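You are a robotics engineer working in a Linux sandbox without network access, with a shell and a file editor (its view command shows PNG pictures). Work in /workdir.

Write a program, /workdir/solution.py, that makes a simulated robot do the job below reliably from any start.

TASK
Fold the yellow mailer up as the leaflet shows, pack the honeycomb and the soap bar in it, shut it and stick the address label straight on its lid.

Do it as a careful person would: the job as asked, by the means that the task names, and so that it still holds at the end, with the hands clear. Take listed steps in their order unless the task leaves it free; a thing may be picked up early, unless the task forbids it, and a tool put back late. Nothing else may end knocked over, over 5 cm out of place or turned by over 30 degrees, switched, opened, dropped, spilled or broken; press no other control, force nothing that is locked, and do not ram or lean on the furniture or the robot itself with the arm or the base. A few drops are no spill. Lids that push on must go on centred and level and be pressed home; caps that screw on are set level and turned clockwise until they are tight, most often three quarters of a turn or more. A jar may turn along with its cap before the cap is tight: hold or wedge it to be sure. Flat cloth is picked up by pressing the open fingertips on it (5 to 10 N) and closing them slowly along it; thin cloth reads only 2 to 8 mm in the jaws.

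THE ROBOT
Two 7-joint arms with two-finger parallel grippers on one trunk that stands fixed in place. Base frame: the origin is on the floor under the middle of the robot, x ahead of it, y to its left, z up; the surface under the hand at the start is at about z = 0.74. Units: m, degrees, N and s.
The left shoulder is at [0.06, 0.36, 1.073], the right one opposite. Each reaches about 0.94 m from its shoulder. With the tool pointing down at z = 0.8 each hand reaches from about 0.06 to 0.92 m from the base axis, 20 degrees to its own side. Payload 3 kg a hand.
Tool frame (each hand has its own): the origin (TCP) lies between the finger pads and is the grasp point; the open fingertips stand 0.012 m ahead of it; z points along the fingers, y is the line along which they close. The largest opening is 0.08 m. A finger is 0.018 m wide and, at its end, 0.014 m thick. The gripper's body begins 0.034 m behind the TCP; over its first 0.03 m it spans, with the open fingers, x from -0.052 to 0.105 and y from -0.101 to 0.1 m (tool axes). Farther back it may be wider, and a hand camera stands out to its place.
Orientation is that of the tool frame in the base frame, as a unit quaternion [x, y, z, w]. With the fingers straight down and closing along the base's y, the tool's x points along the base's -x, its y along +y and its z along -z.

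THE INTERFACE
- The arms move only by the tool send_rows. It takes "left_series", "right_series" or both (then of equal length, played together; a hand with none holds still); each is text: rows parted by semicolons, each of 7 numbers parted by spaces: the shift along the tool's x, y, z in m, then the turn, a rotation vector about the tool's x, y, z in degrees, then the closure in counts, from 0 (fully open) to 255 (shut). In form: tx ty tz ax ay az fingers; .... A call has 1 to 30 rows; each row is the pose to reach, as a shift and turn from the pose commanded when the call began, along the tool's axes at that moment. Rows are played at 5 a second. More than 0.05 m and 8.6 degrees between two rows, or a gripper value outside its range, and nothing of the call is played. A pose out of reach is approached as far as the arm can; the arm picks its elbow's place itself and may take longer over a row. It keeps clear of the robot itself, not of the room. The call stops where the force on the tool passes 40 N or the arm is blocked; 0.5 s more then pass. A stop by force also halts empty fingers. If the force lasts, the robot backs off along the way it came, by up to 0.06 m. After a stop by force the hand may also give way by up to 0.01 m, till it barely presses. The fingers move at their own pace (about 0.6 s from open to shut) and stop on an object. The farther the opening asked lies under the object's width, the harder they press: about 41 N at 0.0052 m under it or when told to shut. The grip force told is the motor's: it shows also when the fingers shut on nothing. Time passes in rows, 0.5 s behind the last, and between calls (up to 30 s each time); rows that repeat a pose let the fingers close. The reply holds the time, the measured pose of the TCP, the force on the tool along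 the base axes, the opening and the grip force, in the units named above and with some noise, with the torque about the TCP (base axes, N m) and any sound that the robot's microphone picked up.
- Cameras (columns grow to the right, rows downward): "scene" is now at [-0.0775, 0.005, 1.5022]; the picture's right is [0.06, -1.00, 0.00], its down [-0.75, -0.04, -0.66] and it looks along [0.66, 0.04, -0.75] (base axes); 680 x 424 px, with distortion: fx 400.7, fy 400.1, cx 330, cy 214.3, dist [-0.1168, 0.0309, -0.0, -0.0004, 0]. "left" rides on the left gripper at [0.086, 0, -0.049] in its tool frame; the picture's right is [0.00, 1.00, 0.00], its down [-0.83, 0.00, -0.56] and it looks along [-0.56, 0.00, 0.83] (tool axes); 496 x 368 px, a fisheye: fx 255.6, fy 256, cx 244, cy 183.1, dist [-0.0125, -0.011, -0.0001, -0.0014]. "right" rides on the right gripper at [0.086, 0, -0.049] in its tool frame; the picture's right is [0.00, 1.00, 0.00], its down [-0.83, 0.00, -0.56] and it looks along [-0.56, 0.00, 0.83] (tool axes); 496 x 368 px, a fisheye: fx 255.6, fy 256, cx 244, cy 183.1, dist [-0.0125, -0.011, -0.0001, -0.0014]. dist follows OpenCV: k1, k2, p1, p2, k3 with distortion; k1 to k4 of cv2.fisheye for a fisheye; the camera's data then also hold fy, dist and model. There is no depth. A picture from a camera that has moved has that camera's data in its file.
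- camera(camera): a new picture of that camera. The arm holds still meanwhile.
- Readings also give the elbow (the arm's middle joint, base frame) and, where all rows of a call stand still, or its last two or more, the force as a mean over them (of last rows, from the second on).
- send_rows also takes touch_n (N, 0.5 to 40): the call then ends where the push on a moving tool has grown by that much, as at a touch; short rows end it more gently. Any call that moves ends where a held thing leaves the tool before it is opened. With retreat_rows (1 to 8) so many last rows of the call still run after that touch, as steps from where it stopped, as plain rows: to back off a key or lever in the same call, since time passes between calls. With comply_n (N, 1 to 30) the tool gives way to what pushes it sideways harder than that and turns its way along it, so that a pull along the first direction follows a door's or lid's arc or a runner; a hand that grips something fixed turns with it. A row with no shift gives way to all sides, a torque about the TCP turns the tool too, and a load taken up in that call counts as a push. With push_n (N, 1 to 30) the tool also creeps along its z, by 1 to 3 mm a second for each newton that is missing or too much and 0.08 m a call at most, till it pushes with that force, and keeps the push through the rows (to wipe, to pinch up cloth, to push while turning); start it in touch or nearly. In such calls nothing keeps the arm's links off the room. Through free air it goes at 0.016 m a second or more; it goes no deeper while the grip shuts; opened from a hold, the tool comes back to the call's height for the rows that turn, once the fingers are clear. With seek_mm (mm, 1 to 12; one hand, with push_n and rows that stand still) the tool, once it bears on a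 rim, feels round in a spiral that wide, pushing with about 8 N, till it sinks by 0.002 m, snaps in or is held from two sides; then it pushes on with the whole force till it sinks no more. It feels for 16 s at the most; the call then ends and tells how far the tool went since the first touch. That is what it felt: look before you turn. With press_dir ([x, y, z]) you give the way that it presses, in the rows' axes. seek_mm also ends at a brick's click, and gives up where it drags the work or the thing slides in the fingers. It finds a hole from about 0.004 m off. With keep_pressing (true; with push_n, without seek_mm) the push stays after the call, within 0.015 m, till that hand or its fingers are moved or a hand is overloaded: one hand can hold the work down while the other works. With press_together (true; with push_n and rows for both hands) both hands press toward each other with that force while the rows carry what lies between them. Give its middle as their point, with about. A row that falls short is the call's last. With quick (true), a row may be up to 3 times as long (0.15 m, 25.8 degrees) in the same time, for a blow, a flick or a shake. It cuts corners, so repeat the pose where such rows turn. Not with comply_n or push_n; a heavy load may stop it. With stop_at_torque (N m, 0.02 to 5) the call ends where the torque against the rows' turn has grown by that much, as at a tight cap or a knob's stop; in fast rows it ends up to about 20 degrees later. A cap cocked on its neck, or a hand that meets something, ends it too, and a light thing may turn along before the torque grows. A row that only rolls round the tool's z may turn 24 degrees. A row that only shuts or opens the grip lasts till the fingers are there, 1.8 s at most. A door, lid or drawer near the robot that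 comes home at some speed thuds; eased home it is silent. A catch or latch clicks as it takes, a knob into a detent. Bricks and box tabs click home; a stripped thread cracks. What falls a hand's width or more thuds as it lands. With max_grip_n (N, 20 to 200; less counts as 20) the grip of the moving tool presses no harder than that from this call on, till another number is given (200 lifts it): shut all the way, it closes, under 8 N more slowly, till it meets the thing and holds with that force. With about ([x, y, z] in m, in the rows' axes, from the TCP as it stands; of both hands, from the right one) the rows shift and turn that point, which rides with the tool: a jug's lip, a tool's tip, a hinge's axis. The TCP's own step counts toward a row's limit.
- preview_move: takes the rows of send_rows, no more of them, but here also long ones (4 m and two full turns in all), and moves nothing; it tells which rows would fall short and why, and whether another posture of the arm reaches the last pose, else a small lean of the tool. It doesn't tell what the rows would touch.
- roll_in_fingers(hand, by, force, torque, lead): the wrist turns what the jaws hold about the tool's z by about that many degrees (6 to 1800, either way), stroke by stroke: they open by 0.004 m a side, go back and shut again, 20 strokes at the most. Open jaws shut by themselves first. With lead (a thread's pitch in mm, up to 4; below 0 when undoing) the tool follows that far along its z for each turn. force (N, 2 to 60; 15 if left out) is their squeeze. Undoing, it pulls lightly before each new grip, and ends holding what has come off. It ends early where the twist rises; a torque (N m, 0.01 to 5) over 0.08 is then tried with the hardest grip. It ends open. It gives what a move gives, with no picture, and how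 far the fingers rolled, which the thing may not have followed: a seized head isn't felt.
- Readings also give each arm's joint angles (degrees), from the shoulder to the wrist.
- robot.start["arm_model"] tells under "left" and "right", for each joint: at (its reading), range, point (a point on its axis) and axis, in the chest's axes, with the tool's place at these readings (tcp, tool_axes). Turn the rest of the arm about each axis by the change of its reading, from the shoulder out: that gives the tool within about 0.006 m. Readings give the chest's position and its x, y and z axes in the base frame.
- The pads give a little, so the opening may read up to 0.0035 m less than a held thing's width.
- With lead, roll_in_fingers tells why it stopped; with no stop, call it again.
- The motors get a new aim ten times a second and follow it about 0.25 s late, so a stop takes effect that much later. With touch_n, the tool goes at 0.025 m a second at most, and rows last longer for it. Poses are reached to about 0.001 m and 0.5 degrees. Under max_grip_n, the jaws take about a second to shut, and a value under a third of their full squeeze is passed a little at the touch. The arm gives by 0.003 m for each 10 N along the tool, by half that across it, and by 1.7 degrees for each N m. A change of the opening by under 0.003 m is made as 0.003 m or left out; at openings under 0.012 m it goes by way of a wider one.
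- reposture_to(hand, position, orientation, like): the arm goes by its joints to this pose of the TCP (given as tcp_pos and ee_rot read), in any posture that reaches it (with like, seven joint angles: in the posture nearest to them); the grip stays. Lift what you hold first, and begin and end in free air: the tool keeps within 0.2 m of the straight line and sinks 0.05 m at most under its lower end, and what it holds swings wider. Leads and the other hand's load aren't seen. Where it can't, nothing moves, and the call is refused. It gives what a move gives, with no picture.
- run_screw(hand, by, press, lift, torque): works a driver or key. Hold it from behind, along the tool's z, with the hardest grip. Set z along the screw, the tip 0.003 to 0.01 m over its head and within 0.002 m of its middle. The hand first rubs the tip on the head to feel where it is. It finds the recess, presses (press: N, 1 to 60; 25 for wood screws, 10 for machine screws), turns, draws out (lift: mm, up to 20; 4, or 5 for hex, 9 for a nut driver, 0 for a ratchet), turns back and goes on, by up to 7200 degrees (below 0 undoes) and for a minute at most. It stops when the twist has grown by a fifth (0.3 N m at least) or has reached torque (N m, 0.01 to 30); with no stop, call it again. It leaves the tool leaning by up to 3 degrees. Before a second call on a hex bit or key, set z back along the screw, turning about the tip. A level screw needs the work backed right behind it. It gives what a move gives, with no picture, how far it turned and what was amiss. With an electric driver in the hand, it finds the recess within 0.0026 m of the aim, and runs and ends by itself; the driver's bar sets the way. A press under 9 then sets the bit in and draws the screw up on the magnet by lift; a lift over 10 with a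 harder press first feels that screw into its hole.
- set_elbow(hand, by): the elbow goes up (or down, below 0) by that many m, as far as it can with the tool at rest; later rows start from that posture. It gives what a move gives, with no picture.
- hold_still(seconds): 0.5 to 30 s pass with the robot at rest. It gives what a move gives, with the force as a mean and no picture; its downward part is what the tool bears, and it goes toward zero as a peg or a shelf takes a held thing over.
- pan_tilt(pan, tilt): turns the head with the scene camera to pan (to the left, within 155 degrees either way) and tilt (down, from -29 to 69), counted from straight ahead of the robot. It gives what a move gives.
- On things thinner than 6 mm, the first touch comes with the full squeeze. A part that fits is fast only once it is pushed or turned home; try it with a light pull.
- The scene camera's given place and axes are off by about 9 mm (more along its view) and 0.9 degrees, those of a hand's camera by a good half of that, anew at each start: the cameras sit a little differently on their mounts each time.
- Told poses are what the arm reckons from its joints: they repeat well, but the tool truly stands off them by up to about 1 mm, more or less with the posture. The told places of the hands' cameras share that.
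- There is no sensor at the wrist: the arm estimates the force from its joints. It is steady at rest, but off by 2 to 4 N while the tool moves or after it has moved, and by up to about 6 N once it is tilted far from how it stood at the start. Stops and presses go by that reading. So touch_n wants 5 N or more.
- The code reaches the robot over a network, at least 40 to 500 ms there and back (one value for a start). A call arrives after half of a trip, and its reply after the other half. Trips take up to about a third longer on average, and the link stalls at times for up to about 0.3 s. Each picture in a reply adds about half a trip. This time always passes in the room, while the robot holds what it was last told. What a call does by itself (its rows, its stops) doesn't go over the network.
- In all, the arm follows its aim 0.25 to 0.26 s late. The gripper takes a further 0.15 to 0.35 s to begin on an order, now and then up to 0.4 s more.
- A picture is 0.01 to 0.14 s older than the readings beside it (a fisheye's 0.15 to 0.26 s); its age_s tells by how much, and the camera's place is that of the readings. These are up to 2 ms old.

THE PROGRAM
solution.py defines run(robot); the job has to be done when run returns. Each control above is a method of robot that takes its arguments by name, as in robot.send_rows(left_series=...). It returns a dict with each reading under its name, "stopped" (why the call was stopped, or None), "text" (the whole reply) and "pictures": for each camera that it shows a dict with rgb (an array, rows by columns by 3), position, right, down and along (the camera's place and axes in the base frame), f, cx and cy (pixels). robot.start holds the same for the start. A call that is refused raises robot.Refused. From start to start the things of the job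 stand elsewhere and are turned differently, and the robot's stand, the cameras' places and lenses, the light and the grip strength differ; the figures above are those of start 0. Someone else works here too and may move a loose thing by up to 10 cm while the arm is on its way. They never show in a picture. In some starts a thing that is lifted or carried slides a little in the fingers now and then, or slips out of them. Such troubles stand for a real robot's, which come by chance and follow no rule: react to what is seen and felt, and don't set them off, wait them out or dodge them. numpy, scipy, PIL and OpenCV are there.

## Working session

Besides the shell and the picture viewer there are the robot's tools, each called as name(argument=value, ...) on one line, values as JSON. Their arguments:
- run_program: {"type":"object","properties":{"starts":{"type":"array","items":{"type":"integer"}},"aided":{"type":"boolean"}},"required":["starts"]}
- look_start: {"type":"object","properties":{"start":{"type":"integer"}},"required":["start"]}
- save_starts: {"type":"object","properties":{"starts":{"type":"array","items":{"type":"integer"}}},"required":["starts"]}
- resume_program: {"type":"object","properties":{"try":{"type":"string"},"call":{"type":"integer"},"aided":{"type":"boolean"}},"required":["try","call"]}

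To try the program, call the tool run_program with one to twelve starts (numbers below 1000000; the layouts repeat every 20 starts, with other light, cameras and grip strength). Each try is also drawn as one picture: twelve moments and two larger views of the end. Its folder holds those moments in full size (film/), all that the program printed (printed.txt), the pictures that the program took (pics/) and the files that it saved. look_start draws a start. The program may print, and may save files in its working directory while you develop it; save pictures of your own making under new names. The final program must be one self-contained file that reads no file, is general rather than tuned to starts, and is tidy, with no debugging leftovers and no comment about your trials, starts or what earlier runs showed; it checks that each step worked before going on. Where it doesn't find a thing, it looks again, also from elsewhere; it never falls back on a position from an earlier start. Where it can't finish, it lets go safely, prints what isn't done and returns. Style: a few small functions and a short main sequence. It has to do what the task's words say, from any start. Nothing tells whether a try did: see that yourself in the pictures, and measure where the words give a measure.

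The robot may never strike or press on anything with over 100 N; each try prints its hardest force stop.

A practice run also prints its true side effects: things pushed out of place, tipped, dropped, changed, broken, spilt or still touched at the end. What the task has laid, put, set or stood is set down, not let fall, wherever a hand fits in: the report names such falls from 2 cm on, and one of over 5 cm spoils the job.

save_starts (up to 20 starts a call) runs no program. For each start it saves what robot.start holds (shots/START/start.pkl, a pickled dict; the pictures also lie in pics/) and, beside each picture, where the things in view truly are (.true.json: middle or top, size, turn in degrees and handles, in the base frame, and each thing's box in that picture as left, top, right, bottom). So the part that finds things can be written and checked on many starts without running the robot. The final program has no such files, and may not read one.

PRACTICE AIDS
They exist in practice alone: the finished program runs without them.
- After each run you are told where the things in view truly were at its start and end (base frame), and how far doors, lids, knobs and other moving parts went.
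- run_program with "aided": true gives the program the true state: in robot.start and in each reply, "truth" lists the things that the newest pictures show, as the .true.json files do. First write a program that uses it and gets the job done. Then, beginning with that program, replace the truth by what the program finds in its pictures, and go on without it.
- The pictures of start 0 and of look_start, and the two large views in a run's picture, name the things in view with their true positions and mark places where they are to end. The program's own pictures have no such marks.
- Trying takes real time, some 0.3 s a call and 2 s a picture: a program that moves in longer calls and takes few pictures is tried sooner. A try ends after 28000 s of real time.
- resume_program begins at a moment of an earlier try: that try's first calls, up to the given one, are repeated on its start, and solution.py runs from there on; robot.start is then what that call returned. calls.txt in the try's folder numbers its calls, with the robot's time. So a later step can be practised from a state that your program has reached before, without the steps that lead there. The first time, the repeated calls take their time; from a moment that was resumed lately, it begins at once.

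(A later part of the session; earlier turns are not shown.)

```bash
cd /workdir; cat dev/lib2.py dev/lib3.py dev/lib4.py
```

```text
def lag(b,h): return b.pose(h)[0]-b.cmd[h][0]
def feel(b,h,goal,n=5):
    """move toward goal till something stops the hand; True if it did"""
    d=unit(goal[0]-b.cmd[h][0])
    for _ in range(4):
        b.go(step=0.002,touch_n=n,**{h:[goal]})
        if not b.last['stopped']: return False
        p=b.pose(h)[0]; k=(p-goal[0])@d+0.002
        b.go(**{h:[(goal[0]+d*k,goal[1])]*2})
        if -lag(b,h)@d>0.001: return True
    return False
HH=hand(0,22); LOW=(9,0,12); GU=-30
def lift_front(b,B):
    hv=190
    def lp(v,w,E=87,g=None,o=80): return at(B,(GU,v,w),wall(-1,E),(0,-o/2,12),g)
    def pt(t):
        v,w=edge(39*t,14*t**.5,P+t); return lp(v,W+w,np.interp(t,[0,.3,1],[87,74,66]))
    def cmd(): return B.inv(b.cmd['left'][0]+b.cmd['left'][1]@[0,-0.04,0.012])
    b.go(right=[at(B,(GU,hv,150),HH,LOW,255),at(B,(GU,hv,12),HH,LOW)],left=[lp(-128,150,87,0),lp(-128,4)])
    for _ in range(3):
        creep(b,'left',lp(-128,-6))
        W=where(b,B,'left',(0,-40,12))[2]+0.3
        b.go(step=0.003,right=[at(B,(GU,hv,-5),HH,LOW)],left=[lp(-128,W+1),lp(-125,W+.5),lp(-123,W)])
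        creep(b,'left',lp(-108,W),0.002,0.0042); P=cmd()[1]+123.5
        b.go(step=0.012,left=[pt(x) for x in (.01,.04,.1,.2,.3)]); sh(b,B,'catch W%.1f P%.1f'%(W,P))
        if (B.R.T@lag(b,'left'))[1]<-0.002: break
        b.go(left=[lp(-130,35),lp(-128,4)])
    b.go(step=0.012,left=[pt(x) for x in np.linspace(.3,1,11)[1:]]); sh(b,B,'lift')
    b.go(step=0.02,left=[pt(x) for x in (.85,.7,.55,.4)]+[lp(-135,35,62),lp(-135,11,58),lp(-116,11,58)]); sh(b,B,'back')
    creep(b,'left',lp(-88,11,58),0.003); v=cmd()[1]; sh(b,B,'under %.0f'%v)
    b.go(step=0.008,left=[lp(v+2,27,58)])
    b.go(step=0.008,right=[at(B,(GU,hv,8),HH,LOW)])
    b.go(left=[lp(v+2,27,58,255*(1-o/80)) for o in (64,48,32,20,10,0,0,0,0)]); sh(b,B,'grip'); print(b.last['left_opening'],b.last['left_finger_force'])
    b.go(right=[at(B,(GU,hv,60),HH,LOW)])
    return b.last['left_opening']>0.001
def gp(B,s,be,E,g=None,dr=0): return at(B,(GU,61.5-(123-dr)*cosd(be)-s*cosd(E),1.5+(123-dr)*sind(be)+s*sind(E)),wall(-1,E),(0,0,0),g)
def fold_back(b,B):
    b.go(step=0.02,left=[gp(B,58,0,60)])
    creep(b,'left',gp(B,35,0,60),0.002); sh(b,B,'touch')
    s=(where(b,B,'left',(0,0,0))[2]-0.7)/sind(60); print('s',s)
    b.go(left=[gp(B,s,0,60)],right=[at(B,(45,200,60),HH,LOW),at(B,(45,200,12),HH,LOW)])
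    b.go(step=0.004,right=[at(B,(45,200,-4),HH,LOW)]); sh(b,B,'hold')
    def EE(x): return 60+x*.4
    b0=0
    for be in (30,60,80,100):
        b.go(step=0.01,left=[gp(B,s,x,EE(x),dr=3) for x in range(b0+5,be+1,5)]); sh(b,B,'b%d'%be); b0=be
        if 'short by' in b.last['text']: return
    b.go(right=[at(B,(45,200,30),HH,LOW),at(B,(200,200,100),HH,LOW),at(B,(330,100,220),HH,LOW)]); sh(b,B,'free')
    for be in (115,130,145,155):
        b.go(step=0.01,left=[gp(B,s,x,EE(x),dr=4) for x in range(b0+5,be+1,5)]); sh(b,B,'b%d'%be); b0=be
        if b.last['stopped']: break
    b.go(step=0.01,left=[gp(B,s,x,EE(x),dr=1) for x in range(b0-5,84,-5)]); sh(b,B,'back')
    b.go(step=0.01,left=[gp(B,s,x,56+x*.42) for x in range(80,-1,-5)]); sh(b,B,'down')
    b.go(left=[gp(B,s,0,x) for x in range(60,91,5)]); sh(b,B,'up')
    return s
def creep(b,h,goal,step=0.0015,give=0.002):
    p=b.cmd[h][0]; d=unit(goal[0]-p); n=int(np.ceil(np.linalg.norm(goal[0]-p)/step))
    for i in range(1,n+1):
        b.go(**{h:[(p+(goal[0]-p)*i/n,goal[1])]})
        if -lag(b,h)@d>give or b.last['stopped']: return True
    return False
def hold_pose(B,s,E=90,roll=0,g=None,d=44,back=0):
    """hand s (+1 right) on the front wall; the box rolled onto its far side crease by roll"""
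    Q=rot((0,1,0),-s*roll); o=np.array([-s*88.5,0,1.5]); H=Q@wall(s,E,25)
    return at(B,o+Q@(np.array([s*55,-61.5-d*cosd(E),1.5+d*sind(E)])-o),H,(0,0,back),g)
def ear_pose(B,s,a,back,wallang=90,r=40,h=42,lam=30,az=0):
    """shut fingertip of hand s against an ear folded to a"""
    k=np.hypot(9*sind(a),14*cosd(a))+3
    x=85+r*cosd(a)+k*sind(a); t=r*sind(a)-k*cosd(a)
    v=61.5+h*cosd(wallang)-t*sind(wallang); w=1.5+h*sind(wallang)+t*cosd(wallang)
    return at(B,(s*x,v if back else -v,w),hand(az if s>0 else 180-az,lam),(0,0,12))
def mir(s,az,lam,cam=0): return hand(az if s>0 else 180-az,lam,cam*s)
def earpt(s,a,back,wa,r,h,t=0):
    x=85+r*cosd(a)+t*sind(a); n=r*sind(a)-t*cosd(a)
    v=61.5+h*cosd(wa)-n*sind(wa); w=1.5+h*sind(wa)+n*cosd(wa)
    return np.array([s*x,v if back else -v,w])
def ear_tip(B,s,a,back,wa,r,h,H,dw=0):
    p=earpt(s,a,back,wa,r,h); n=earpt(s,a,back,wa,r,h,1)-p
    c=np.array([[x,y,0] for x in(-9,9) for y in(-14,14)])@H.T
    return at(B,p+n*(1.5-(c@n).min())+[0,0,dw],H,g=255)
H2=hand(45,30)
def swing_back(b,B,s,top=135):
    def EE(x): return 60+x*.4
    b.go(step=0.01,left=[gp(B,s,x,EE(x),dr=3) for x in range(5,106,5)]); sh(b,B,'b105')
    b.go(right=[at(B,(55,210,30),H2,LOW),at(B,(200,210,100),H2,LOW),at(B,(330,100,220),HH,LOW)]); sh(b,B,'free')
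    b.go(step=0.01,left=[gp(B,s,x,EE(x),dr=4) for x in range(110,top+1,5)]); sh(b,B,'top')
    b.go(step=0.01,left=[gp(B,s,x,EE(x),dr=1) for x in range(top-5,84,-5)]+[gp(B,s,x,56+x*.42) for x in range(80,-1,-5)]); sh(b,B,'down')
def still(b,t): b.last=b.r.hold_still(seconds=t)
def front_ear(b,B,s,wa,top=115):
    h='right' if s>0 else 'left'; H=mir(s,-20,28,0)
    def e(a,dw=0,r=42): return ear_tip(B,s,a,False,wa,r,42,H,dw)
    b.go(**{h:[at(B,(s*200,-110,140),H,g=255),at(B,(s*175,-110,40),H),e(-15)]})
    b.go(step=0.01,**{h:[e(a) for a in range(-5,top+1,10)]}); still(b,4); sh(b,B,'fe')
    b.go(step=0.015,**{h:[e(a) for a in range(top-10,40,-10)]+[e(40,90)]}); sh(b,B,'fe off')
def back_ear(b,B,s,wa,top=115):
    h='right' if s>0 else 'left'
    def e(a,dw=0,r=48): return ear_tip(B,s,a,True,wa,r,38,mir(s,-38,np.interp(a,[0,110],[37,28]),-35),dw)
    p,R,g=e(-12); d=B.R@np.array([s*0.04,0,0])
    b.go(**{h:[(p+d+[0,0,0.08],R),(p+d,R)]}); b.go(step=0.01,**{h:[(p,R)]}); sh(b,B,'be in')
    b.go(step=0.01,**{h:[e(a,0,np.interp(a,[0,60],[48,42])) for a in range(-5,56,10)]}); sh(b,B,'be55')
    b.go(step=0.01,**{h:[e(a,0,42) for a in range(65,top+1,10)]}); still(b,4); sh(b,B,'be')
    b.go(step=0.015,**{h:[e(a,0,42) for a in range(top-10,40,-10)]+[(e(45,0,42)[0]+d*.5+[0,0,0.09],R)]}); sh(b,B,'be off')
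import copy
def rolled(B,s,roll,piv=.1515):
    """box frame after side s has been raised by roll about the other side's crease"""
    C=copy.copy(B); Q=rot((0,1,0),-s*roll); o=np.array([-s*piv,0,0]); C.R=B.R@Q; C.o=B.o+B.R@(o-Q@o); return C
def peek(b,cam): b.last=dict(b.last,truth=b.r.camera(camera=cam)['truth'])
def fgrip(B,s,u,E,g=None,lam=25,d=42,up=0): return at(B,(u,-61.5-d*cosd(E),1.5+d*sind(E)+up),wall(s,E,lam),(0,0,0),g)
def mom(b,B,h): return np.round(B.R.T@np.array(b.last[h+'_moment']),2).tolist()
def d2(a): return np.array([cosd(a),sind(a)])
def jaws(B,s,pin,pout,v,cam=1):
    """open hand with its two pads' tip corners at (u,w) pin and pout; camera toward the front"""
    y=np.array([s*(pout[0]-pin[0]),0,pout[1]-pin[1]]); o=np.linalg.norm(y); y/=o
    z=np.array([y[2]*s,0,-y[0]*s]); x=np.array([0,-cam,0.]); m=(np.array(pin)+pout)/2
    return at(B,(s*m[0],v,m[1]),np.column_stack([x,np.cross(z,x),z]),(0,0,12),int(np.clip(255*(1-o/80),0,255)))
def roll_pts(psi,tho=90):
    ell=44
    T=np.array([88.5,1.5])+63*d2(tho)+7*d2((tho+psi)/2); c=T+ell*d2(psi)+1.5*d2(psi-90)
    tilt=np.interp(psi,[150,180,230,270],[28,22,8,0])
    if psi<180+tilt*-1: c=c+14*d2(-tilt)
    o=60 if psi<=150 else (90.5-c[0])/cosd(tilt)+np.interp(psi,[150,170],[16,0])
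    return c,c+o*d2(-tilt)
KB=np.array([(-12,54,34,0,39),(25,54,34,0,39),(60,48,36,-15,35),(90,46,40,-42,26),(115,45,42,-62,20),(135,45,43,-72,18)])
def be_pose(B,s,a,wa):
    r,h,az,lam=[np.interp(a,KB[:,0],KB[:,i]) for i in (1,2,3,4)]
    return ear_tip(B,s,a,True,wa,r,h,mir(s,az,lam))
def back_ear(b,B,s,wa0,wa1,top=120):
    h='right' if s>0 else 'left'
    def e(a): return be_pose(B,s,a,np.interp(a,[0,70],[wa0,wa1]))
    p,R,g=e(-14); d=B.R@np.array([s*0.04,0,0])
    b.go(**{h:[(p+d+[0,0,0.08],R,255)]}); elbow(b,h); b.go(**{h:[(p+d,R)]}); b.go(step=0.01,**{h:[(p,R)]}); sh(b,B,'be in')
    b.go(step=0.01,**{h:[e(a) for a in range(-5,56,10)]}); sh(b,B,'be55')
    b.go(step=0.01,**{h:[e(a) for a in range(65,96,10)]}); sh(b,B,'be95')
    b.go(step=0.01,**{h:[e(a) for a in range(100,top+1,5)]}); still(b,5); sh(b,B,'be')
    p,R,g=e(85)
    b.go(step=0.015,**{h:[e(a) for a in range(top-10,84,-10)]+[(p+d*.6,R),(p+d+[0,0,0.09],R)]}); sh(b,B,'be off')
def heel(B,s,dv=0,w=31,g=None,E=96,lam=10,u=80): return at(B,(s*u,-60.3+dv,w),wall(s,E,lam),(0,0,0),g)
def side(s): return 'right' if s>0 else 'left'
def front_ear(b,B,s,wa,top=130):
    h=side(s); H=mir(s,-38,28)
    def e(a,dw=0,r=44): return ear_tip(B,s,a,False,wa,r,42,H,dw)
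    b.go(**{h:[at(B,(s*175,-95,130),H,g=255),e(-15,50),e(-15)]})
    b.go(step=0.01,**{h:[e(a) for a in range(-5,top-5,10)]+[e(top)]}); still(b,5); sh(b,B,'fe')
    b.go(step=0.015,**{h:[e(a) for a in range(top-10,55,-10)]+[e(55,80)]}); sh(b,B,'fe off')
def lift_flap(b,B,s,hp,piv=.1515,top=75,ro0=14,la0=34):
    h,o=side(s),side(-s)
    def fl(th,roll,lam,out=0):
        C=rolled(B,s,roll,piv); lb=lam+roll; e=np.array([88.5+(130+out)*cosd(th),1.5+(130+out)*sind(th)])
        k=max(90-lb,th); c=e-18*np.array([cosd(k),sind(k)])
        return at(C,(s*c[0],-10,c[1]),mir(s,0,lb),(-9,0,12),255)
    p,R,_=fl(0,ro0,la0,20)
    b.go(**{h:[(p+[0,0,0.07],R,255)]}); elbow(b,h)
    b.go(step=0.01,astep=2,**{o:[hp(rolled(B,s,ro0,piv))]}); sh(b,B,'rolled')
    b.go(step=0.01,**{h:[(p,R),fl(0,ro0,la0)]}); sh(b,B,'under')
    for a,z in ((0,15),(15,30),(30,top)):
        T=np.linspace(a,z,int((z-a)/2.5)+1)[1:]; ro=np.interp(T,[0,5,35],[ro0,ro0,0]); la=np.interp(T,[0,60,100],[la0,30,15])
        b.go(**{o:[hp(rolled(B,s,r,piv)) for r in ro],h:[fl(t,r,l,-t/20) for t,r,l in zip(T,ro,la)]}); sh(b,B,'th%d'%z)
    still(b,3)
    b.go(step=0.02,**{h:[fl(t,0,30) for t in range(top-10,20,-10)]+[(fl(25,0,30,25)[0]+[0,0,0.0],fl(25,0,30)[1])]}); sh(b,B,'flap off')
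def roll_in(b,B,s):
    h=side(s)
    def rp(psi,tho=90): return jaws(B,s,*roll_pts(psi,tho),0)
    p,R,g=rp(35,35)
    b.go(**{h:[(p+B.R@[s*0.03,0,0],R,64),(p,R)]}); sh(b,B,'turned')
    b.go(step=0.015,**{h:[rp(p,t) for p,t in ((48,44),(60,52),(80,62),(100,72),(115,79),(130,85),(140,87),(150,88))]}); sh(b,B,'150')
    for psi in (180,210,240,255,270):
        b.go(step=0.005,**{h:[rp(x) for x in range(psi-(25 if psi<250 else 10),psi+1,5)]+[rp(psi)]}); sh(b,B,'%d o%.0f f%.0f'%(psi,b.last[h+'_opening']*1000,b.last[h+'_finger_force']))

def elbow(b,h,z=EZ):
    e=b.last[h+'_elbow'][2]
    if abs(e-z)>0.02: b.last=b.r.set_elbow(hand=h,by=float(z-e))

def pinch(B,s,w,o,v=0,u=85.5): return at(B,(s*u,v,w),hand(-90,0),(0,0,12),int(255*(1-o/80)))

OUT=[-70,85,90,135,-60,60,-40]
def set_heel(b,B,s):
    h=side(s)
    b.go(step=0.01,**{h:[heel(B,s,30,50,10)]}); b.go(step=0.003,**{h:[heel(B,s,30,36)]}); sh(b,B,'land')
    b.go(step=0.003,**{h:[heel(B,s,15,33),heel(B,s,0,31)]+[heel(B,s,g=255)]*6}); sh(b,B,'heel')
KB=np.array([(-12,54,34,0,39),(25,54,34,0,39),(60,48,36,-15,35),(90,46,40,-42,26),(115,40,44,-62,20),(135,35,46,-72,20),(155,32,47,-72,20)])
def heard(b): return ''.join(l for l in b.last['text'].split('\n') if 'heard' in l).count('click')
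def click_home(b,B,s):
    h=side(s); n=0
    def pn(w,o): return pinch(B,s,w,o)
    for o in (11,20):
        for w in np.arange(20,9,-1.5):
            b.go(**{h:[pn(w,o)]*2}); n+=heard(b); sh(b,B,'w%.0f o%.0f'%(w,b.last[h+'_opening']*1000))
            if n>=2 or lag(b,h)[2]>0.008 or b.last['stopped']: break
        if n>=2: break
        b.go(**{h:[pn(23,o)]*2}); b.go(**{h:[pn(23,0)]*5}); n+=heard(b); sh(b,B,'tight'); b.go(**{h:[pn(23,20)]*3})
    b.go(**{h:[pn(22,30)]*3+[pn(90,30)]}); sh(b,B,'clicks %d'%n)
    return n>=2
HINGE=np.array([0,62.5,64.])
def lid_axes(phi): return np.array([0,-cosd(phi),sind(phi)]),np.array([0,-sind(phi),-cosd(phi)])
def tip_on(B,p,m,H,g=255):
    """shut fingertip touching the card at mid-plane point p from the side of normal m"""
    c=np.array([[x,y,0] for x in(-9,9) for y in(-14,14)])@H.T; k=c@m
    wgt=np.exp(-(k-k.min())/4); q=wgt@c/wgt.sum()
    return at(B,p-q+m*(1.5-k.min()+q@m),H,g=g)
def wing_tip(B,s,phi,a,r=38,d=80,lam=45):
    e,n=lid_axes(phi); U=np.array([s,0,0.])
    return tip_on(B,HINGE+d*e+U*(77+r*cosd(a))+n*r*sind(a),U*sind(a)-n*cosd(a),mir(s,np.interp(a,[0,80],[25,0]),lam))
WP=[(122,0),(110,0),(100,5),(88,20),(82,35),(80,50),(82,70),(82,85),(80,93),(70,95),(55,95),(45,93),(35,92)]
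def pack(b,B,c,yaw,width,tall,u,w):
    h='left'; yaw=(yaw-120+90)%180-90+120
    R=rot((0,0,1),yaw)@hand(0,0); G=Box(c[0],c[1],yaw)
    def g(z,o=None): return at(G,(0,0,z),hand(0,0),g=None if o is None else int(255*(1-o/80)))
    b.go(left=[g(120,80)]); elbow(b,h); b.go(left=[g(40)]); b.go(step=0.01,left=[g(tall-10)])
    b.go(left=[g(tall-10,0)]*8,max_grip_n=20); o=b.last['left_opening']*1000; print('grip',o,b.last['left_finger_force'])
    def q(z,o=None): return at(B,(u,5,z),hand(-90,0),g=None if o is None else int(255*(1-o/80)))
    b.go(left=[g(130),at(B,(-190,-20,130),hand(-110,0)),at(B,(u,-20,130),hand(-90,0)),q(100)]); b.go(step=0.01,left=[q(w)]); sh(b,B,'in')
    b.go(left=[q(w,o+7)]*4); b.go(step=0.02,left=[q(100),at(B,(u,-20,130),hand(-90,0)),at(B,(-190,-20,130),hand(-110,0))],max_grip_n=200); sh(b,B,'out')
KW=np.array([(-25,44,18,45),(20,44,18,45),(60,42,-5,40),(90,40,-30,38),(120,38,-50,43),(165,36,-66,50)])
def wing_tip(B,s,phi,a,d=74):
    r,az,lam=[np.interp(a,KW[:,0],KW[:,i]) for i in (1,2,3)]
    e,n=lid_axes(phi); U=np.array([s,0,0.])
    return tip_on(B,HINGE+d*e+U*(77+r*cosd(a))+n*r*sind(a),U*sind(a)-n*cosd(a),mir(s,az,lam))
def tuck_grip(B,s,phi,a=0,g=None,press=0,back=0,u=35,lam=15):
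    e,n=lid_axes(phi); t,_=lid_axes(phi-a)
    return at(B,HINGE+(120-press)*e+(40+back)*t+[s*u,0,0],wall(s,phi-a,lam),(0,0,0),g)
def vee(B,phi,a,r=32,d=32,gap=0,s=1,u=0):
    """jaws astride the tuck's crease"""
    e,n=lid_axes(phi); t,m=lid_axes(phi-a); c=HINGE+120*e
    p=c-d*e-1.5*n; q=c+r*t-1.5*m; y=unit(p-q); o=np.linalg.norm(p-q)+gap
    H=frame(np.cross([1,0,0],-y),-y*s)
    return at(B,(p+q)/2+[u,0,0],H,g=int(np.clip(255*(1-o/80),0,255)))

def off(B,x,d): return (x[0]+B.R@np.array(d)/1000,)+tuple(x[1:])
def hold_tuck(b,B,s,phi=98,u=35,lam=15):
    h=side(s)
    def t(g=None,press=0,back=0): return tuck_grip(B,s,phi,0,g,press,back,u,lam)
    b.go(**{h:[off(B,t(0,0,60),(s*130,-30,0)),t(0,0,60)]}); elbow(b,h); b.go(step=0.02,**{h:[t()]})
    b.go(**{h:[t(g) for g in (60,120,160,200,230,255,255,255)]}); b.go(**{h:[t(255,2)]*2}); sh(b,B,'strut'); print(b.last[h+'_opening'])
def fold_wing(b,B,s,phi=98,top=162):
    h=side(s); w=lambda a:wing_tip(B,s,phi,a)
    b.go(**{h:[off(B,w(-22),(s*60,0,30))]}); elbow(b,h); b.go(step=0.02,**{h:[w(-22)]}); peek(b,'scene')
    for a,z in ((-10,40),(50,100),(110,top)):
        b.go(step=0.01,**{h:[w(x) for x in range(a,z,10)]+[w(z)]}); sh(b,B,'w%d'%z)
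    still(b,6); b.go(step=0.015,**{h:[w(x) for x in range(top-10,69,-10)]+[off(B,w(70),(s*70,0,20))]}); sh(b,B,'w off')
def drop_tuck(b,B,s,phi=98,a=0,u=35,lam=15):
    h=side(s); t=lambda g,back:tuck_grip(B,s,phi,a,g,0,back,u,lam)
    b.go(**{h:[t(100,0)]*4+[t(100,50),off(B,t(100,50),(s*170,-30,0))]})
def rear(B,phi,d,psi,o,s=1):
    """open hand whose rear fingertip lies on the lid"""
    e,n=lid_axes(phi); y=np.array([0,cosd(psi),sind(psi)]); H=frame(np.cross([1,0,0],-y),-y*s)
    return at(B,HINGE+d*e-1.5*n-y*o/2,H,g=int(255*(1-o/80)))

def fold_tuck(b,B):
    def t(phi,a,g=None,press=2,back=0): return tuck_grip(B,1,phi,a,g,press,back,10,10)
    b.keep=False
    b.go(step=0.01,right=[t(np.interp(a,[0,60,120],[98,110,130]),a,None,1) for a in range(10,121,10)]); sh(b,B,'t120')
    still(b,6)
    b.go(step=0.01,right=[t(np.interp(a,[70,120],[100,130]),a,None,1) for a in range(110,64,-10)]); sh(b,B,'back')
    b.go(right=[t(100,70,150,0)]*4+[t(100,70,150,0,45)]); b.keep=True
def shut_lid(b,B):
    b.go(right=[off(B,b.cmd['right'],(0,0,90)),off(B,rear(B,112,108,-15,80),(0,-10,70))]); elbow(b,'right')
    b.go(step=0.02,right=[rear(B,112,108,-15,80)]); peek(b,'scene'); sh(b,B,'over')
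    bad=lambda:np.linalg.norm(lag(b,'right'))>0.003 or b.last['stopped']
    for P in ((105,95,85,75),(70,65),(58,50)):
        b.go(step=0.008,right=[rear(B,p,np.interp(p,[50,95],[90,108]),-12,80) for p in P]); sh(b,B,'p%d'%P[-1])
        if bad(): return
    for phi,a,r in ((50,66,38),(46,85,36),(42,100,34),(36,114,32),(28,114,32),(21,112,32)):
        b.go(step=0.004,right=[vee(B,phi,a,r,30)]*4); sh(b,B,'v%d %d'%(phi,a))
        if np.linalg.norm(lag(b,'right'))>0.003: return
    for phi,psi,o in ((20,15,44),(17,5,60),(10,0,70),(4,0,70),(0,0,70),(-1.5,0,70)):
        b.go(step=0.004,right=[rear(B,phi,92,psi,o)]*3); sh(b,B,'r%d'%phi)
        if np.linalg.norm(lag(b,'right'))>0.006: break
    still(b,5); b.go(step=0.005,right=[rear(B,20,92,0,70)]); b.go(right=[at(B,(200,0,220),hand(0,0))]); still(b,3); peek(b,'scene'); sh(b,B,'free')

def press_wall(b,B,w=60.5):
    f=lambda w:at(B,(-93,0,w),hand(180,15),g=255)
    b.go(left=[off(B,f(90),(-60,0,40)),f(72)]); b.go(step=0.003,left=[f(w)]*2); sh(b,B,'pw')
def press_wall(b,B):
    f=lambda w:at(B,(-92,0,w),hand(180,40),g=255)
    b.go(left=[off(B,f(90),(-60,0,40)),f(72)]); elbow(b,'left'); creep(b,'left',f(52),0.002,0.0035); sh(b,B,'pw'); print(where(b,B,'left'))
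```

```bash
cd /workdir; for f in e22 e29 e31 e32 e37 e38 e40; do echo "### $f"; cat dev/$f.py; done
```

```text
### e22
def run(robot):
    b=Bot(robot); home(b)
    B=look(b)
    if not lift_front(b,B): return
    b.go(step=0.02,left=[gp(B,58,0,60)])
    creep(b,'left',gp(B,30,0,60),0.002)
    s=(where(b,B,'left',(0,0,0))[2]-0.7)/sind(60); print('s',s)
    b.go(left=[gp(B,s,0,60)],right=[at(B,(55,210,60),H2,LOW),at(B,(55,210,10),H2,LOW)])
    b.go(step=0.004,right=[at(B,(55,210,-3),H2,LOW)])
    EE=lambda x:60+x*.4
    b.go(step=0.02,left=[gp(B,s,x,EE(x),dr=3) for x in range(5,106,5)])
    b.go(right=[at(B,(55,210,30),H2,LOW),at(B,(200,210,150),H2,LOW),at(B,(330,100,260),HH,LOW)])
    b.go(step=0.02,left=[gp(B,s,x,EE(x),dr=4) for x in range(110,136,5)]); still(b,10); sh(b,B,'top')
    b.go(step=0.02,left=[gp(B,s,x,EE(x),dr=2) for x in range(130,-1,-5)]); sh(b,B,'down')
    b.go(left=[gp(B,s,0,112)]); still(b,10); sh(b,B,'F112')
    b.go(left=[gp(B,s,0,63)]); b.go(left=[gp(B,s,0,63,150)]*4); sh(b,B,'open')
### e29
def run(robot):
    b=Bot(robot); b.grip['left']=255; b.grip['right']=255
    B=Box(0.47,0.15,-90)
    b.go(right=[at(B,(180,-30,200),hand(0,10))])
    repost(b,'right',*at(B,(180,-30,200),hand(0,10)),OUT); elbow(b,'right')
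    b.go(left=[fgrip(B,-1,-55,90,d=44)],right=[heel(B,1,30,100,10)])
    set_heel(b,B,1)
    b.go(left=[fgrip(B,-1,-55,90,150,d=44)]*4+[fgrip(B,-1,-55,90,d=44,up=80),at(B,(-170,-60,180),hand(180,0))]); sh(b,B,'free')
    repost(b,'left',*at(B,(-220,0,180),hand(180,10)),OUT); sh(b,B,'repost')
    back_ear(b,B,-1,88,88,150)
    front_ear(b,B,-1,91,145)
    lift_flap(b,B,-1,lambda C:heel(C,1,g=255),top=85)
    if ang(b,'left outer wall')<20: return
    roll_in(b,B,-1)
### e31
def run(robot):
    b=Bot(robot); b.grip['right']=255
    B=Box(0.471,0.148,-90)
    def hp(C,g=255,up=0): return fgrip(C,-1,-55,90,g,lam=18,d=46,up=up)
    b.go(left=[pinch(B,-1,100,30),hp(B,150,70)]); elbow(b,'left')
    b.go(left=[hp(B,150)]); b.go(left=[hp(B)]*5); sh(b,B,'hold')
    b.go(right=[heel(B,1,0,34,10)]*4+[heel(B,1,0,110,10),at(B,(200,-30,170),hand(0,10))]); sh(b,B,'free')
    back_ear(b,B,1,88,88,150)
    front_ear(b,B,1,91,138)
    lift_flap(b,B,1,hp,piv=.09,top=80)
    if ang(b,'right outer wall')<20: return
    roll_in(b,B,1)
    click_home(b,B,1)
    b.go(left=[hp(B,150)]*4+[hp(B,150,100)]); look(b); sh(b,B,'end')
### e32
def run(robot):
    b=Bot(robot); B=Box(0.472,0.148,-90)
    b.go(right=[pinch(B,1,150,30),at(B,(250,-60,200),hand(0,10))],left=[at(B,(-120,-60,170),hand(180,10))])
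    pack(b,B,(0.651,0.3),115,55,21,-25,22)
    peek(b,'scene')
    pack(b,B,(0.652,0.439),99,45,18,29,25.5)
    B=look(b); T=truth(b.last)
    for n in ('honeycomb','soap bar'): print(n,T.get(n))
    print(B.o,B.yaw)
### e37
HIDE+='F B lfe rfe lbe rbe Lo Lt Li Ro Ri'.split()
def run(robot):
    b=Bot(robot); B=look(b)
    hp=lambda C,g,up=0:fgrip(C,-1,-10,90,g,lam=0,d=48,up=up)
    b.go(left=[at(B,(-150,-100,150),hand(180,0)),hp(B,140,70),hp(B,140)]+[hp(B,255)]*4)
    B=Box(0.53,0.08,-90); b.go(step=0.01,left=[hp(B,255)]); b.go(left=[hp(B,140)]*3+[hp(B,140,70),at(B,(-200,-80,200),hand(180,10))])
    B=look(b)
    b.go(right=[at(B,(150,-60,150),hand(-90,0)),pinch(B,1,100,24),pinch(B,1,25,24)]); b.go(step=0.002,right=[pinch(B,1,15,24)]); sh(b,B,'press'); b.go(right=[pinch(B,1,100,24),at(B,(200,-90,170),hand(-90,0)),at(B,(260,-60,200),hand(0,10))]); B=look(b); sh(b,B,'press')
    hold_tuck(b,B,-1); fold_wing(b,B,1); drop_tuck(b,B,-1)
    hold_tuck(b,B,1,u=10,lam=10); fold_wing(b,B,-1)
    b.go(left=[at(B,(-280,-40,220),hand(180,10))])
    fold_tuck(b,B); B=look(b); shut_lid(b,B)
### e38
HIDE+='F B lfe rfe lbe rbe Lo Lt Li Ro Ri Rt'.split()
def run(robot):
    b=Bot(robot); b.grip['right']=255; b.grip['left']=255; B=Box(0.521,0.08,-89)
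    b.cmd['right']=tuck_grip(B,1,98,0,None,2,0,10,10)
    press_wall(b,B)
    fold_tuck(b,B); shut_lid(b,B)
    b.go(left=[at(B,(-200,0,150),hand(180,20))]); still(b,3); peek(b,'scene'); sh(b,B,'end')
### e40
HIDE+='F B lfe rfe lbe rbe Lo Lt Li Ro Ri Rt lw rw tuck lid'.split()
def run(robot):
    b=Bot(robot); b.last=b.r.hold_still(seconds=.5); b.sync('left'); b.sync('right'); b.keep=False
    L=Box(0.489,-0.282,-93,0.815); B=Box(0.518,0.079,-89); T=Box(*B.p(14,2,0)[:2],B.yaw,0.805)
    def g(L,o=0,up=0,dv=0,E=45,r=20): return at(L,(-35,dv-16.7-r*cosd(E),r*sind(E)+up),wall(-1,E,10),(0,0,12),int(255*(1-o/80)))
    def p(tag,cam='right',h='right'):
        peek(b,cam); T=truth(b.last); t=T.get('address label',{}); f=T.get('yellow mailer',{})
        print(tag,np.round(L.R.T@lag(b,h)*1000),np.round(L.R.T@b.last[h+'_contact_force']),t.get('centre'),t.get('foot_top_z'),t.get('tilt'),t.get('yaw'),f.get('centre'),f.get('yaw'),T.get('yellow mailer lid',{}).get('now'),'STOP' if b.last['stopped'] else '','short' if 'short' in b.last['text'] else '',heard(b) or '')
    repost(b,'right',*g(L,0,130,-30)[:2],[-20,40,40,150,-90,90,-100])
    b.go(right=[g(L,26,-14,-33),g(L,26,-14,-20)]); b.go(step=0.006,right=[g(L,26,-14,-3),g(L,26)]); b.go(right=[g(L)]*5)
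    b.go(step=0.004,right=[g(L,E=e) for e in range(50,91,5)]+[g(L,0,8,0,90)]*2)
    if lag(b,'right')[2]<-0.003: return
    b.go(step=0.015,right=[g(L,0,40,10,80),g(L,0,110,30,80)])
    arc=lambda a,E:g(T,0,66.7*sind(a),66.7*(1-cosd(a)),E)
    b.go(right=[g(T,0,110,56,80),g(T,0,75,56,80)]); p('over','scene')
    b.go(step=0.004,right=[arc(81,80)]*2); p('touch','scene')
    b.go(step=0.006,right=[arc(a,np.interp(a,[0,80],[45,80])) for a in range(75,-1,-5)]); p('down','scene')
    f=lambda w:at(T,(-5,33,w),hand(120,35),g=255)
    b.go(left=[off(T,f(80),(-150,50,0)),f(60),f(12)]); creep(b,'left',f(-10),0.002,0.0035); p('hold','scene','left')
    b.go(right=[g(T,12)]*4); b.go(step=0.003,right=[g(T,12,r=45)]); p('away','scene'); b.go(right=[g(T,12,100,-60),at(B,(250,-60,200),hand(0,10))]); p('off','scene')
    for u,v in ((0,0),(-35,0),(-35,-35),(0,-35),(35,-35),(35,0),(35,35),(-35,35)):
        f=lambda w:at(T,(u,v,w),hand(180,0),g=255)
        b.go(left=[off(T,b.cmd['left'],(0,0,20)),f(20),f(5)]); b.go(step=0.002,left=[f(-3)]*2); p('p%d %d'%(u,v),'left','left')
    b.go(left=[f(100)]); still(b,3); p('end','scene'); print(T.o)
```

```bash
cd /workdir; ls runs | tail -5; ls runs/071_start0 runs/071_start0/film; cat dev/geo.py; cat dev/kin.py; cat dev/vis0.py; cat dev/mont.py
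```

```text
067_start0
068_start0
069_start0
070_start0
071_start0
runs/071_start0:
calls.txt
film
film.png
pics
printed.txt
solution.py

runs/071_start0/film:
00_598s.png
01_598s.png
02_619s.png
03_619s.png
04_621s.png
05_629s.png
06_638s.png
07_643s.png
08_654s.png
09_654s.png
10_688s.png
11_688s.png
"""offline clearance model; lengths mm, box frame"""
import pickle, numpy as np, cv2
from scipy.spatial import cKDTree
from scipy.optimize import least_squares
exec(open('/workdir/dev/lib0.py').read()); exec(open('/workdir/dev/lib1.py').read())
AM=pickle.load(open('/workdir/shots/0/start.pkl','rb'))['arm_model']
CH=np.array([0,0,1.073])
def joints(h):
    m=AM[h]; return [{k:m[k][i] for k in ('at','range','point','axis')} for i in range(7)]
def fk(h,q):
    R=np.eye(3); t=np.zeros(3); T=[]
    for j,a in zip(joints(h),q):
        ax=R@np.array(j['axis']); pt=R@np.array(j['point'])+t
        Q=rot(ax,a-j['at']); R=Q@R; t=Q@(t-pt)+pt; T.append((pt+CH,ax))
    m=AM[h]; return R@np.array(m['tcp'])+t+CH, R@np.array(m['tool_axes']).T, T
SW={'left':42,'right':48}
def swivel(h,T):
    S=T[1][0].copy(); S=T[0][0]+T[0][1]*((T[1][0]-T[0][0])@T[0][1])
    t=np.linalg.lstsq(np.c_[T[4][1],-T[5][1]],T[5][0]-T[4][0],rcond=None)[0]; W=T[4][0]+T[4][1]*t[0]
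    d=unit(W-S); n=T[3][1]; out=unit(np.cross([0,0,1],d))*(1 if h=='left' else -1); up=unit(np.array([0,0,1])-d*d[2])
    e=unit(np.cross(n,d)); e=e*np.sign(e@(T[3][0]-S-n*(n@(T[3][0]-S))))
    return np.degrees(np.arctan2(e@out,e@up))
def ik(h,p,R,q0=None):
    J=joints(h); lo=np.array([j['range'][0] for j in J]); hi=np.array([j['range'][1] for j in J])
    def f(q):
        a,A,T=fk(h,q); return np.r_[(a-p)*1000,Rot.from_matrix(A@R.T).as_rotvec(degrees=True)*3,(swivel(h,T)-SW[h])*0.05]
    best=None
    for s0 in ([q0] if q0 is not None else [np.array([-30,55,60,125,-50,60,a]) for a in (-60,30,-150)]):
        s=least_squares(f,np.clip(s0,lo+4,hi-4),bounds=(lo+3,hi-3),max_nfev=60)
        if best is None or s.cost<best.cost: best=s
        if s.cost<0.01: break
    return best.x,np.linalg.norm(best.fun[:6])
def hull(lo,hi,z0,z1,d=5):
    """surface points of a frustum with rectangles lo=(x0,x1,y0,y1) at z0 and hi at z1"""
    P=[]; n=max(2,int(abs(z1-z0)/d)+1)
    for i,t in enumerate(np.linspace(0,1,n)):
        x0,x1,y0,y1=np.array(lo)*(1-t)+np.array(hi)*t
        X,Y=np.meshgrid(np.linspace(x0,x1,max(2,int(abs(x1-x0)/d)+1)),np.linspace(y0,y1,max(2,int(abs(y1-y0)/d)+1)))
        m=np.ones(X.shape,bool)
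        if 0<i<n-1: m[1:-1,1:-1]=False
        P.append(np.c_[X[m],Y[m],np.full(m.sum(),z0+(z1-z0)*t)])
    return np.vstack(P)
def cyl(a,b,r,d=8):
    a,b=np.array(a,float),np.array(b,float); F=frame(b-a,np.array([.31,.57,.76])); P=[]
    for t in np.linspace(0,1,max(2,int(np.linalg.norm(b-a)/d))):
        for rr in ([r] if 0<t<1 else np.arange(r,1,-d)):
            th=np.linspace(0,6.283,max(4,int(6.283*rr/d))); P.append(a+(b-a)*t+rr*(np.outer(np.cos(th),F[:,0])+np.outer(np.sin(th),F[:,1])))
    return np.vstack(P)
RIG={'body':hull((-18,18,-100,100),(-28,28,-100,100),-34,-100),'conn':hull((-52,-28,-14,14),(-52,-28,-14,14),-42,-80),
     'cam':np.vstack([hull((75,105,-12,12),(75,105,-12,12),-45,-80),cyl((25,0,-90),(90,0,-75),7,5)]),
     'l7':np.vstack([cyl((0,0,-100),(0,0,-160),44),cyl((0,40,-125),(0,90,-125),20)])}
def handpts(o):
    f=[hull((-9,9,s*o/2,s*(o/2+14)),(-10,10,s*o/2,s*(o/2+26)),12,-20,2) for s in (1,-1)]+[hull((-10,10,s*o/2,s*(o/2+26)),(-10,10,s*o/2,s*(o/2+26)),-20,-34,4) for s in (1,-1)]
    return dict(RIG,fin=np.vstack(f))
def armpts(B,h,pose,o):
    p,R=pose[:2]; q,err=ik(h,p,R); _,_,T=fk(h,q)
    out={k:(p*1000+v@R.T) for k,v in handpts(o).items()}
    def meet(a,b):
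        s=np.linalg.lstsq(np.c_[a[1],-b[1]],b[0]-a[0],rcond=None)[0]; return (a[0]+a[1]*s[0])*1000
    W=meet(T[4],T[5]); a6=T[5][1]; a5=T[4][1]; z=R[:,2]; top=p*1000-207*z
    a6=a6*SG[h]; a5=a5*np.sign(a5@(W-T[3][0]*1000))
    out['l6']=np.vstack([cyl(W-45*a6,W+40*a6,48),cyl(top+50*z,top-75*z,44)])
    out['l5']=np.vstack([cyl(W+40*a6,W+125*a6,48),cyl(W+90*a6,W+80*a6-150*a5,32),cyl(W+30*a6-160*a5,W-330*a5,58)])
    return {k:(v-B.o*1000)@B.R for k,v in out.items()},q,err
SG={h:-np.sign(fk(h,[0,0,0,120,0,60,0])[2][5][1][1]) for h in ('left','right')}; SG['right']*=-1
def poly(P,d=2.5):
    P=np.array(P,float); lo,hi=P.min(0),P.max(0); X,Y=np.meshgrid(np.arange(lo[0],hi[0]+.1,d),np.arange(lo[1],hi[1]+.1,d)); G=np.c_[X.ravel(),Y.ravel()]
    G=G[[cv2.pointPolygonTest(P.astype(np.float32),(float(a),float(b)),False)>=0 for a,b in G]]
    E=np.vstack([np.linspace(a,b,int(np.linalg.norm(b-a)/1.5)+2) for a,b in zip(P,np.roll(P,1,0))]); G=np.vstack([G,E])
    return np.c_[G,np.full(len(G),1.5)]
def rect(u0,u1,v0,v1): return poly([(u0,v0),(u1,v0),(u1,v1),(u0,v1)])
PAN={'base':(None,None,None,rect(-88.5,88.5,-61.5,61.5)),'F':('base',(0,-61.5),(-1,0),rect(-85,85,-123.5,-61.5)),'B':('base',(0,61.5),(1,0),rect(-85,85,61.5,124)),
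     'lid':('B',(0,124),(1,0),rect(-77,77,124,244)),'tuck':('lid',(0,244),(1,0),poly([(-72,244),(72,244),(72,287),(60,299),(-60,299),(-72,287)]))}
for s,n,N in ((1,'r','R'),(-1,'l','L')):
    m=lambda P:poly([(s*a,b) for a,b in P])
    PAN[n+'fe']=('F',(s*85,0),(0,-s),m([(85,-65),(142,-65),(142,-105),(117,-119),(85,-120)]))
    PAN[n+'be']=('B',(s*85,0),(0,-s),m([(85,65),(142,65),(142,106),(117,120),(85,121)]))
    PAN[n+'w']=('lid',(s*77,0),(0,-s),m([(77,126),(100,137),(118,157),(131,178),(131,218),(77,236)]))
    PAN[N+'o']=('base',(s*88.5,0),(0,-s),m([(88.5,-62.5),(151.5,-62.5),(151.5,62.5),(88.5,62.5)]))
    PAN[N+'t']=(N+'o',(s*151.5,0),(0,-s),m([(151.5,-59),(158.5,-59),(158.5,59),(151.5,59)]))
    PAN[N+'i']=(N+'t',(s*158.5,0),(0,-s),m([(158.5,-58.5),(219,-56),(219,56),(158.5,58.5)]))
def place(n,P,A):
    P=np.asarray(P,float)
    while PAN[n][0]:
        par,o,ax,_=PAN[n]; o=np.array([*o,1.5]); P=(P-o)@rot((*ax,0),A.get(n,0)).T+o; n=par
    return P
def card(A): return {n:place(n,PAN[n][3],A) for n in PAN}
def gap(a,b): return cKDTree(b).query(a,distance_upper_bound=60)[0].min()
SHOWQ=False
def report(tag,B,A,left=None,right=None,lim=8,alim=45):
    C=card(A) if A is not None else {}; S={}; s=tag+':'
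    for h,x in (('left',left),('right',right)):
        if x is None: continue
        S[h],q,err=armpts(B,h,x[0],x[1])
        if SHOWQ: s+=' %s%s'%(h[0],str(np.round(q).astype(int).tolist()).replace(' ',''))
        if err>2: s+=' %s UNREACH %.0f q%s'%(h[0],err,np.round(q).astype(int).tolist())
        for k,v in S[h].items():
            if v[:,2].min()<lim: s+=' %s.%s/table %.0f'%(h[0],k,v[:,2].min())
            for n,c in C.items():
                g=gap(c,v)-1.5
                if g<lim: s+=' %s.%s/%s %.0f'%(h[0],k,n,g)
    if len(S)==2:
        L=sorted((gap(a,b),k,m) for k,a in S['left'].items() for m,b in S['right'].items())
        s+=' | '+' '.join('%s-%s %.0f'%(k,m,g) for g,k,m in L[:2] if g<alim)
    print(s); return C,S
def draw(C,S,path):
    im=np.full((520,1560,3),255,np.uint8)
    for i,(ex,ey,oy) in enumerate((((1,0,0),(0,1,0),260),((1,0,0),(0,0,1),480),((0,1,0),(0,0,1),480))):
        ez=np.cross(ex,ey); P=[];K=[]
        for n,c in C.items(): P.append(c); K.append(np.tile((0,170+hash(n)%70,230),(len(c),1)))
        for h in S:
            for k,v in S[h].items(): P.append(v); K.append(np.tile((200,60,0) if h=='left' else (0,0,190),(len(v),1))*(1 if k in('fin','body','l6') else .55))
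        P=np.vstack(P);K=np.vstack(K);o=np.argsort(P@ez); P,K=P[o],K[o]
        x=(P@ex*.8+260).astype(int); y=(oy-P@ey*.8).astype(int); m=(x>=0)&(x<519)&(y>=0)&(y<519)
        for dx,dy in((0,0),(1,0),(0,1)): im[y[m]+dy,x[m]+520*i+dx]=K[m]
    cv2.imwrite(path,im)
exec(open('/workdir/dev/geo.py').read()); exec(open('/workdir/dev/lib2.py').read()); exec(open('/workdir/dev/lib3.py').read())
LO=np.array([r[0] for r in AM['left']['range']]); HI=np.array([r[1] for r in AM['left']['range']])
def rodr(a,t):
    K=np.array([[0,-a[2],a[1]],[a[2],0,-a[0]],[-a[1],a[0],0]]); return np.eye(3)+np.sin(t)*K+(1-np.cos(t))*K@K
ARR={h:[np.array(AM[h][k],float) for k in ('at','point','axis','tcp','tool_axes')] for h in AM if h in('left','right')}
def fk(h,q):
    at_,P,A,tcp,TA=ARR[h]; R=np.eye(3); t=np.zeros(3); T=[]
    for i in range(7):
        ax=R@A[i]; ax=ax/np.linalg.norm(ax); pt=R@P[i]+t; Q=rodr(ax,np.radians(q[i]-at_[i])); R=Q@R; t=Q@(t-pt)+pt; T.append((pt+CH,ax))
    return R@tcp+t+CH,R@TA.T,T
def step_to(h,q,p,R,sw=None,n=30):
    q=np.array(q,float)
    for _ in range(n):
        a,A,T=fk(h,q); e=np.r_[p-a,Rot.from_matrix(R@A.T).as_rotvec()*0.3]
        J=np.array([np.r_[np.cross(ax,a-pt),ax*0.3] for pt,ax in T]).T
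        if sw is not None:
            s0=swivel(h,T); g=[(swivel(h,fk(h,q+d*0.1)[2])-s0)/0.1 for d in np.eye(7)]
            J=np.vstack([J,np.array(g)*0.1]); e=np.r_[e,np.radians(sw-s0)*0.1]
        if np.linalg.norm(e)<2e-4: break
        d=np.degrees(J.T@np.linalg.solve(J@J.T+1e-5*np.eye(len(e)),e)); q=np.clip(q+d*min(1,20/np.abs(d).max()),LO,HI)
    return q,np.linalg.norm(e[:6])*1000
def track(h,q,path):
    out=[]; a,A,_=fk(h,q)
    for w in path:
        p,R=w[:2]; rv=Rot.from_matrix(R@A.T).as_rotvec(); n=int(max(np.linalg.norm(p-a)/0.015,np.linalg.norm(rv)/0.08))+1
        for i in range(1,n+1):
            q,e=step_to(h,q,a+(p-a)*i/n,Rot.from_rotvec(rv*i/n).as_matrix()@A,n=8); out.append(np.r_[q,e])
        a,A=p,R
    return np.array(out)
def seed(h,p,R,sw):
    best=None
    for q0 in ([-30,50,60,125,-50,60,-50],[-100,54,106,140,-54,72,-55],[0,0,0,130,0,60,-90],[0,0,0,130,0,60,40]):
        q,e=step_to(h,q0,p,R,sw,60); e+=abs(swivel(h,fk(h,q)[2])-sw)+(50 if q[5]<0 else 0)
        if best is None or e<best[1]: best=(q,e)
        if e<2: break
    return best
def study(name,h,path,sws=(-20,0,20,40,60,75,90)):
    s='%-14s'%name
    for sw in sws:
        q,e=seed(h,*path[0][:2],sw)
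        if e>5: s+=' | %3d: ---------- '%sw; continue
        Q=track(h,q,path); m=np.minimum(Q[:,:7]-LO,HI-Q[:,:7]).min(0); m[5]=99
        s+=' | %3d: %3.0f j%d%3.0f%s>%3.0f'%(sw,Q[:,5].min(),m.argmin()+1,m.min(),'!' if Q[:,7].max()>2 else ' ',swivel(h,fk(h,Q[-1,:7])[2]))
    print(s)
import numpy as np, cv2, json
from PIL import Image
def load(path):
    d=json.load(open(path+'.json')); d={k:(np.array(v) if isinstance(v,list) else v) for k,v in d.items()}
    d['rgb']=np.array(Image.open(path+'.png').convert('RGB')); return d
def project(pic,P):
    C=(np.asarray(P)-pic['position'])@np.column_stack([pic['right'],pic['down'],pic['along']])
    k=pic['dist']
    if pic['model']=='fisheye':
        r=np.hypot(C[...,0],C[...,1])+1e-12; th=np.arctan2(r,C[...,2]); t2=th*th
        s=th*(1+t2*(k[0]+t2*(k[1]+t2*(k[2]+t2*k[3]))))/r; x,y=C[...,0]*s,C[...,1]*s
    else:
        x,y=C[...,0]/C[...,2],C[...,1]/C[...,2]; r2=x*x+y*y; g=1+r2*(k[0]+r2*(k[1]+r2*k[4]))
        x,y=x*g+2*k[2]*x*y+k[3]*(r2+2*x*x), y*g+k[2]*(r2+2*y*y)+2*k[3]*x*y
    return np.stack([pic['f']*x+pic['cx'],pic['fy']*y+pic['cy']],-1)
def rectify(pic,o,ex,ey,xr,yr,res):
    xs=np.arange(xr[0],xr[1],res); ys=np.arange(yr[1],yr[0],-res)
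    P=np.asarray(o)+xs[None,:,None]*np.asarray(ex)+ys[:,None,None]*np.asarray(ey)
    uv=project(pic,P).astype(np.float32)
    return cv2.remap(pic['rgb'],uv[...,0],uv[...,1],cv2.INTER_CUBIC)
import sys,glob,cv2,numpy as np
d=sys.argv[1]; pat=sys.argv[2] if len(sys.argv)>2 else '*'; cols=int(sys.argv[3]) if len(sys.argv)>3 else 3
F=sorted(glob.glob('runs/%s*/pics/%s.png'%(d,pat)))
if len(sys.argv)>4: F=[F[int(i)] for i in sys.argv[4].split(',')]
I=[cv2.resize(cv2.imread(f),(496,368)) for f in F]
for i,f in zip(I,F): cv2.putText(i,f.split('/')[-1],(5,15),0,.5,(0,0,255),1)
while len(I)%cols: I.append(np.zeros_like(I[0]))
cv2.imwrite('/tmp/m.png',np.vstack([np.hstack(I[i:i+cols]) for i in range(0,len(I),cols)]))
```

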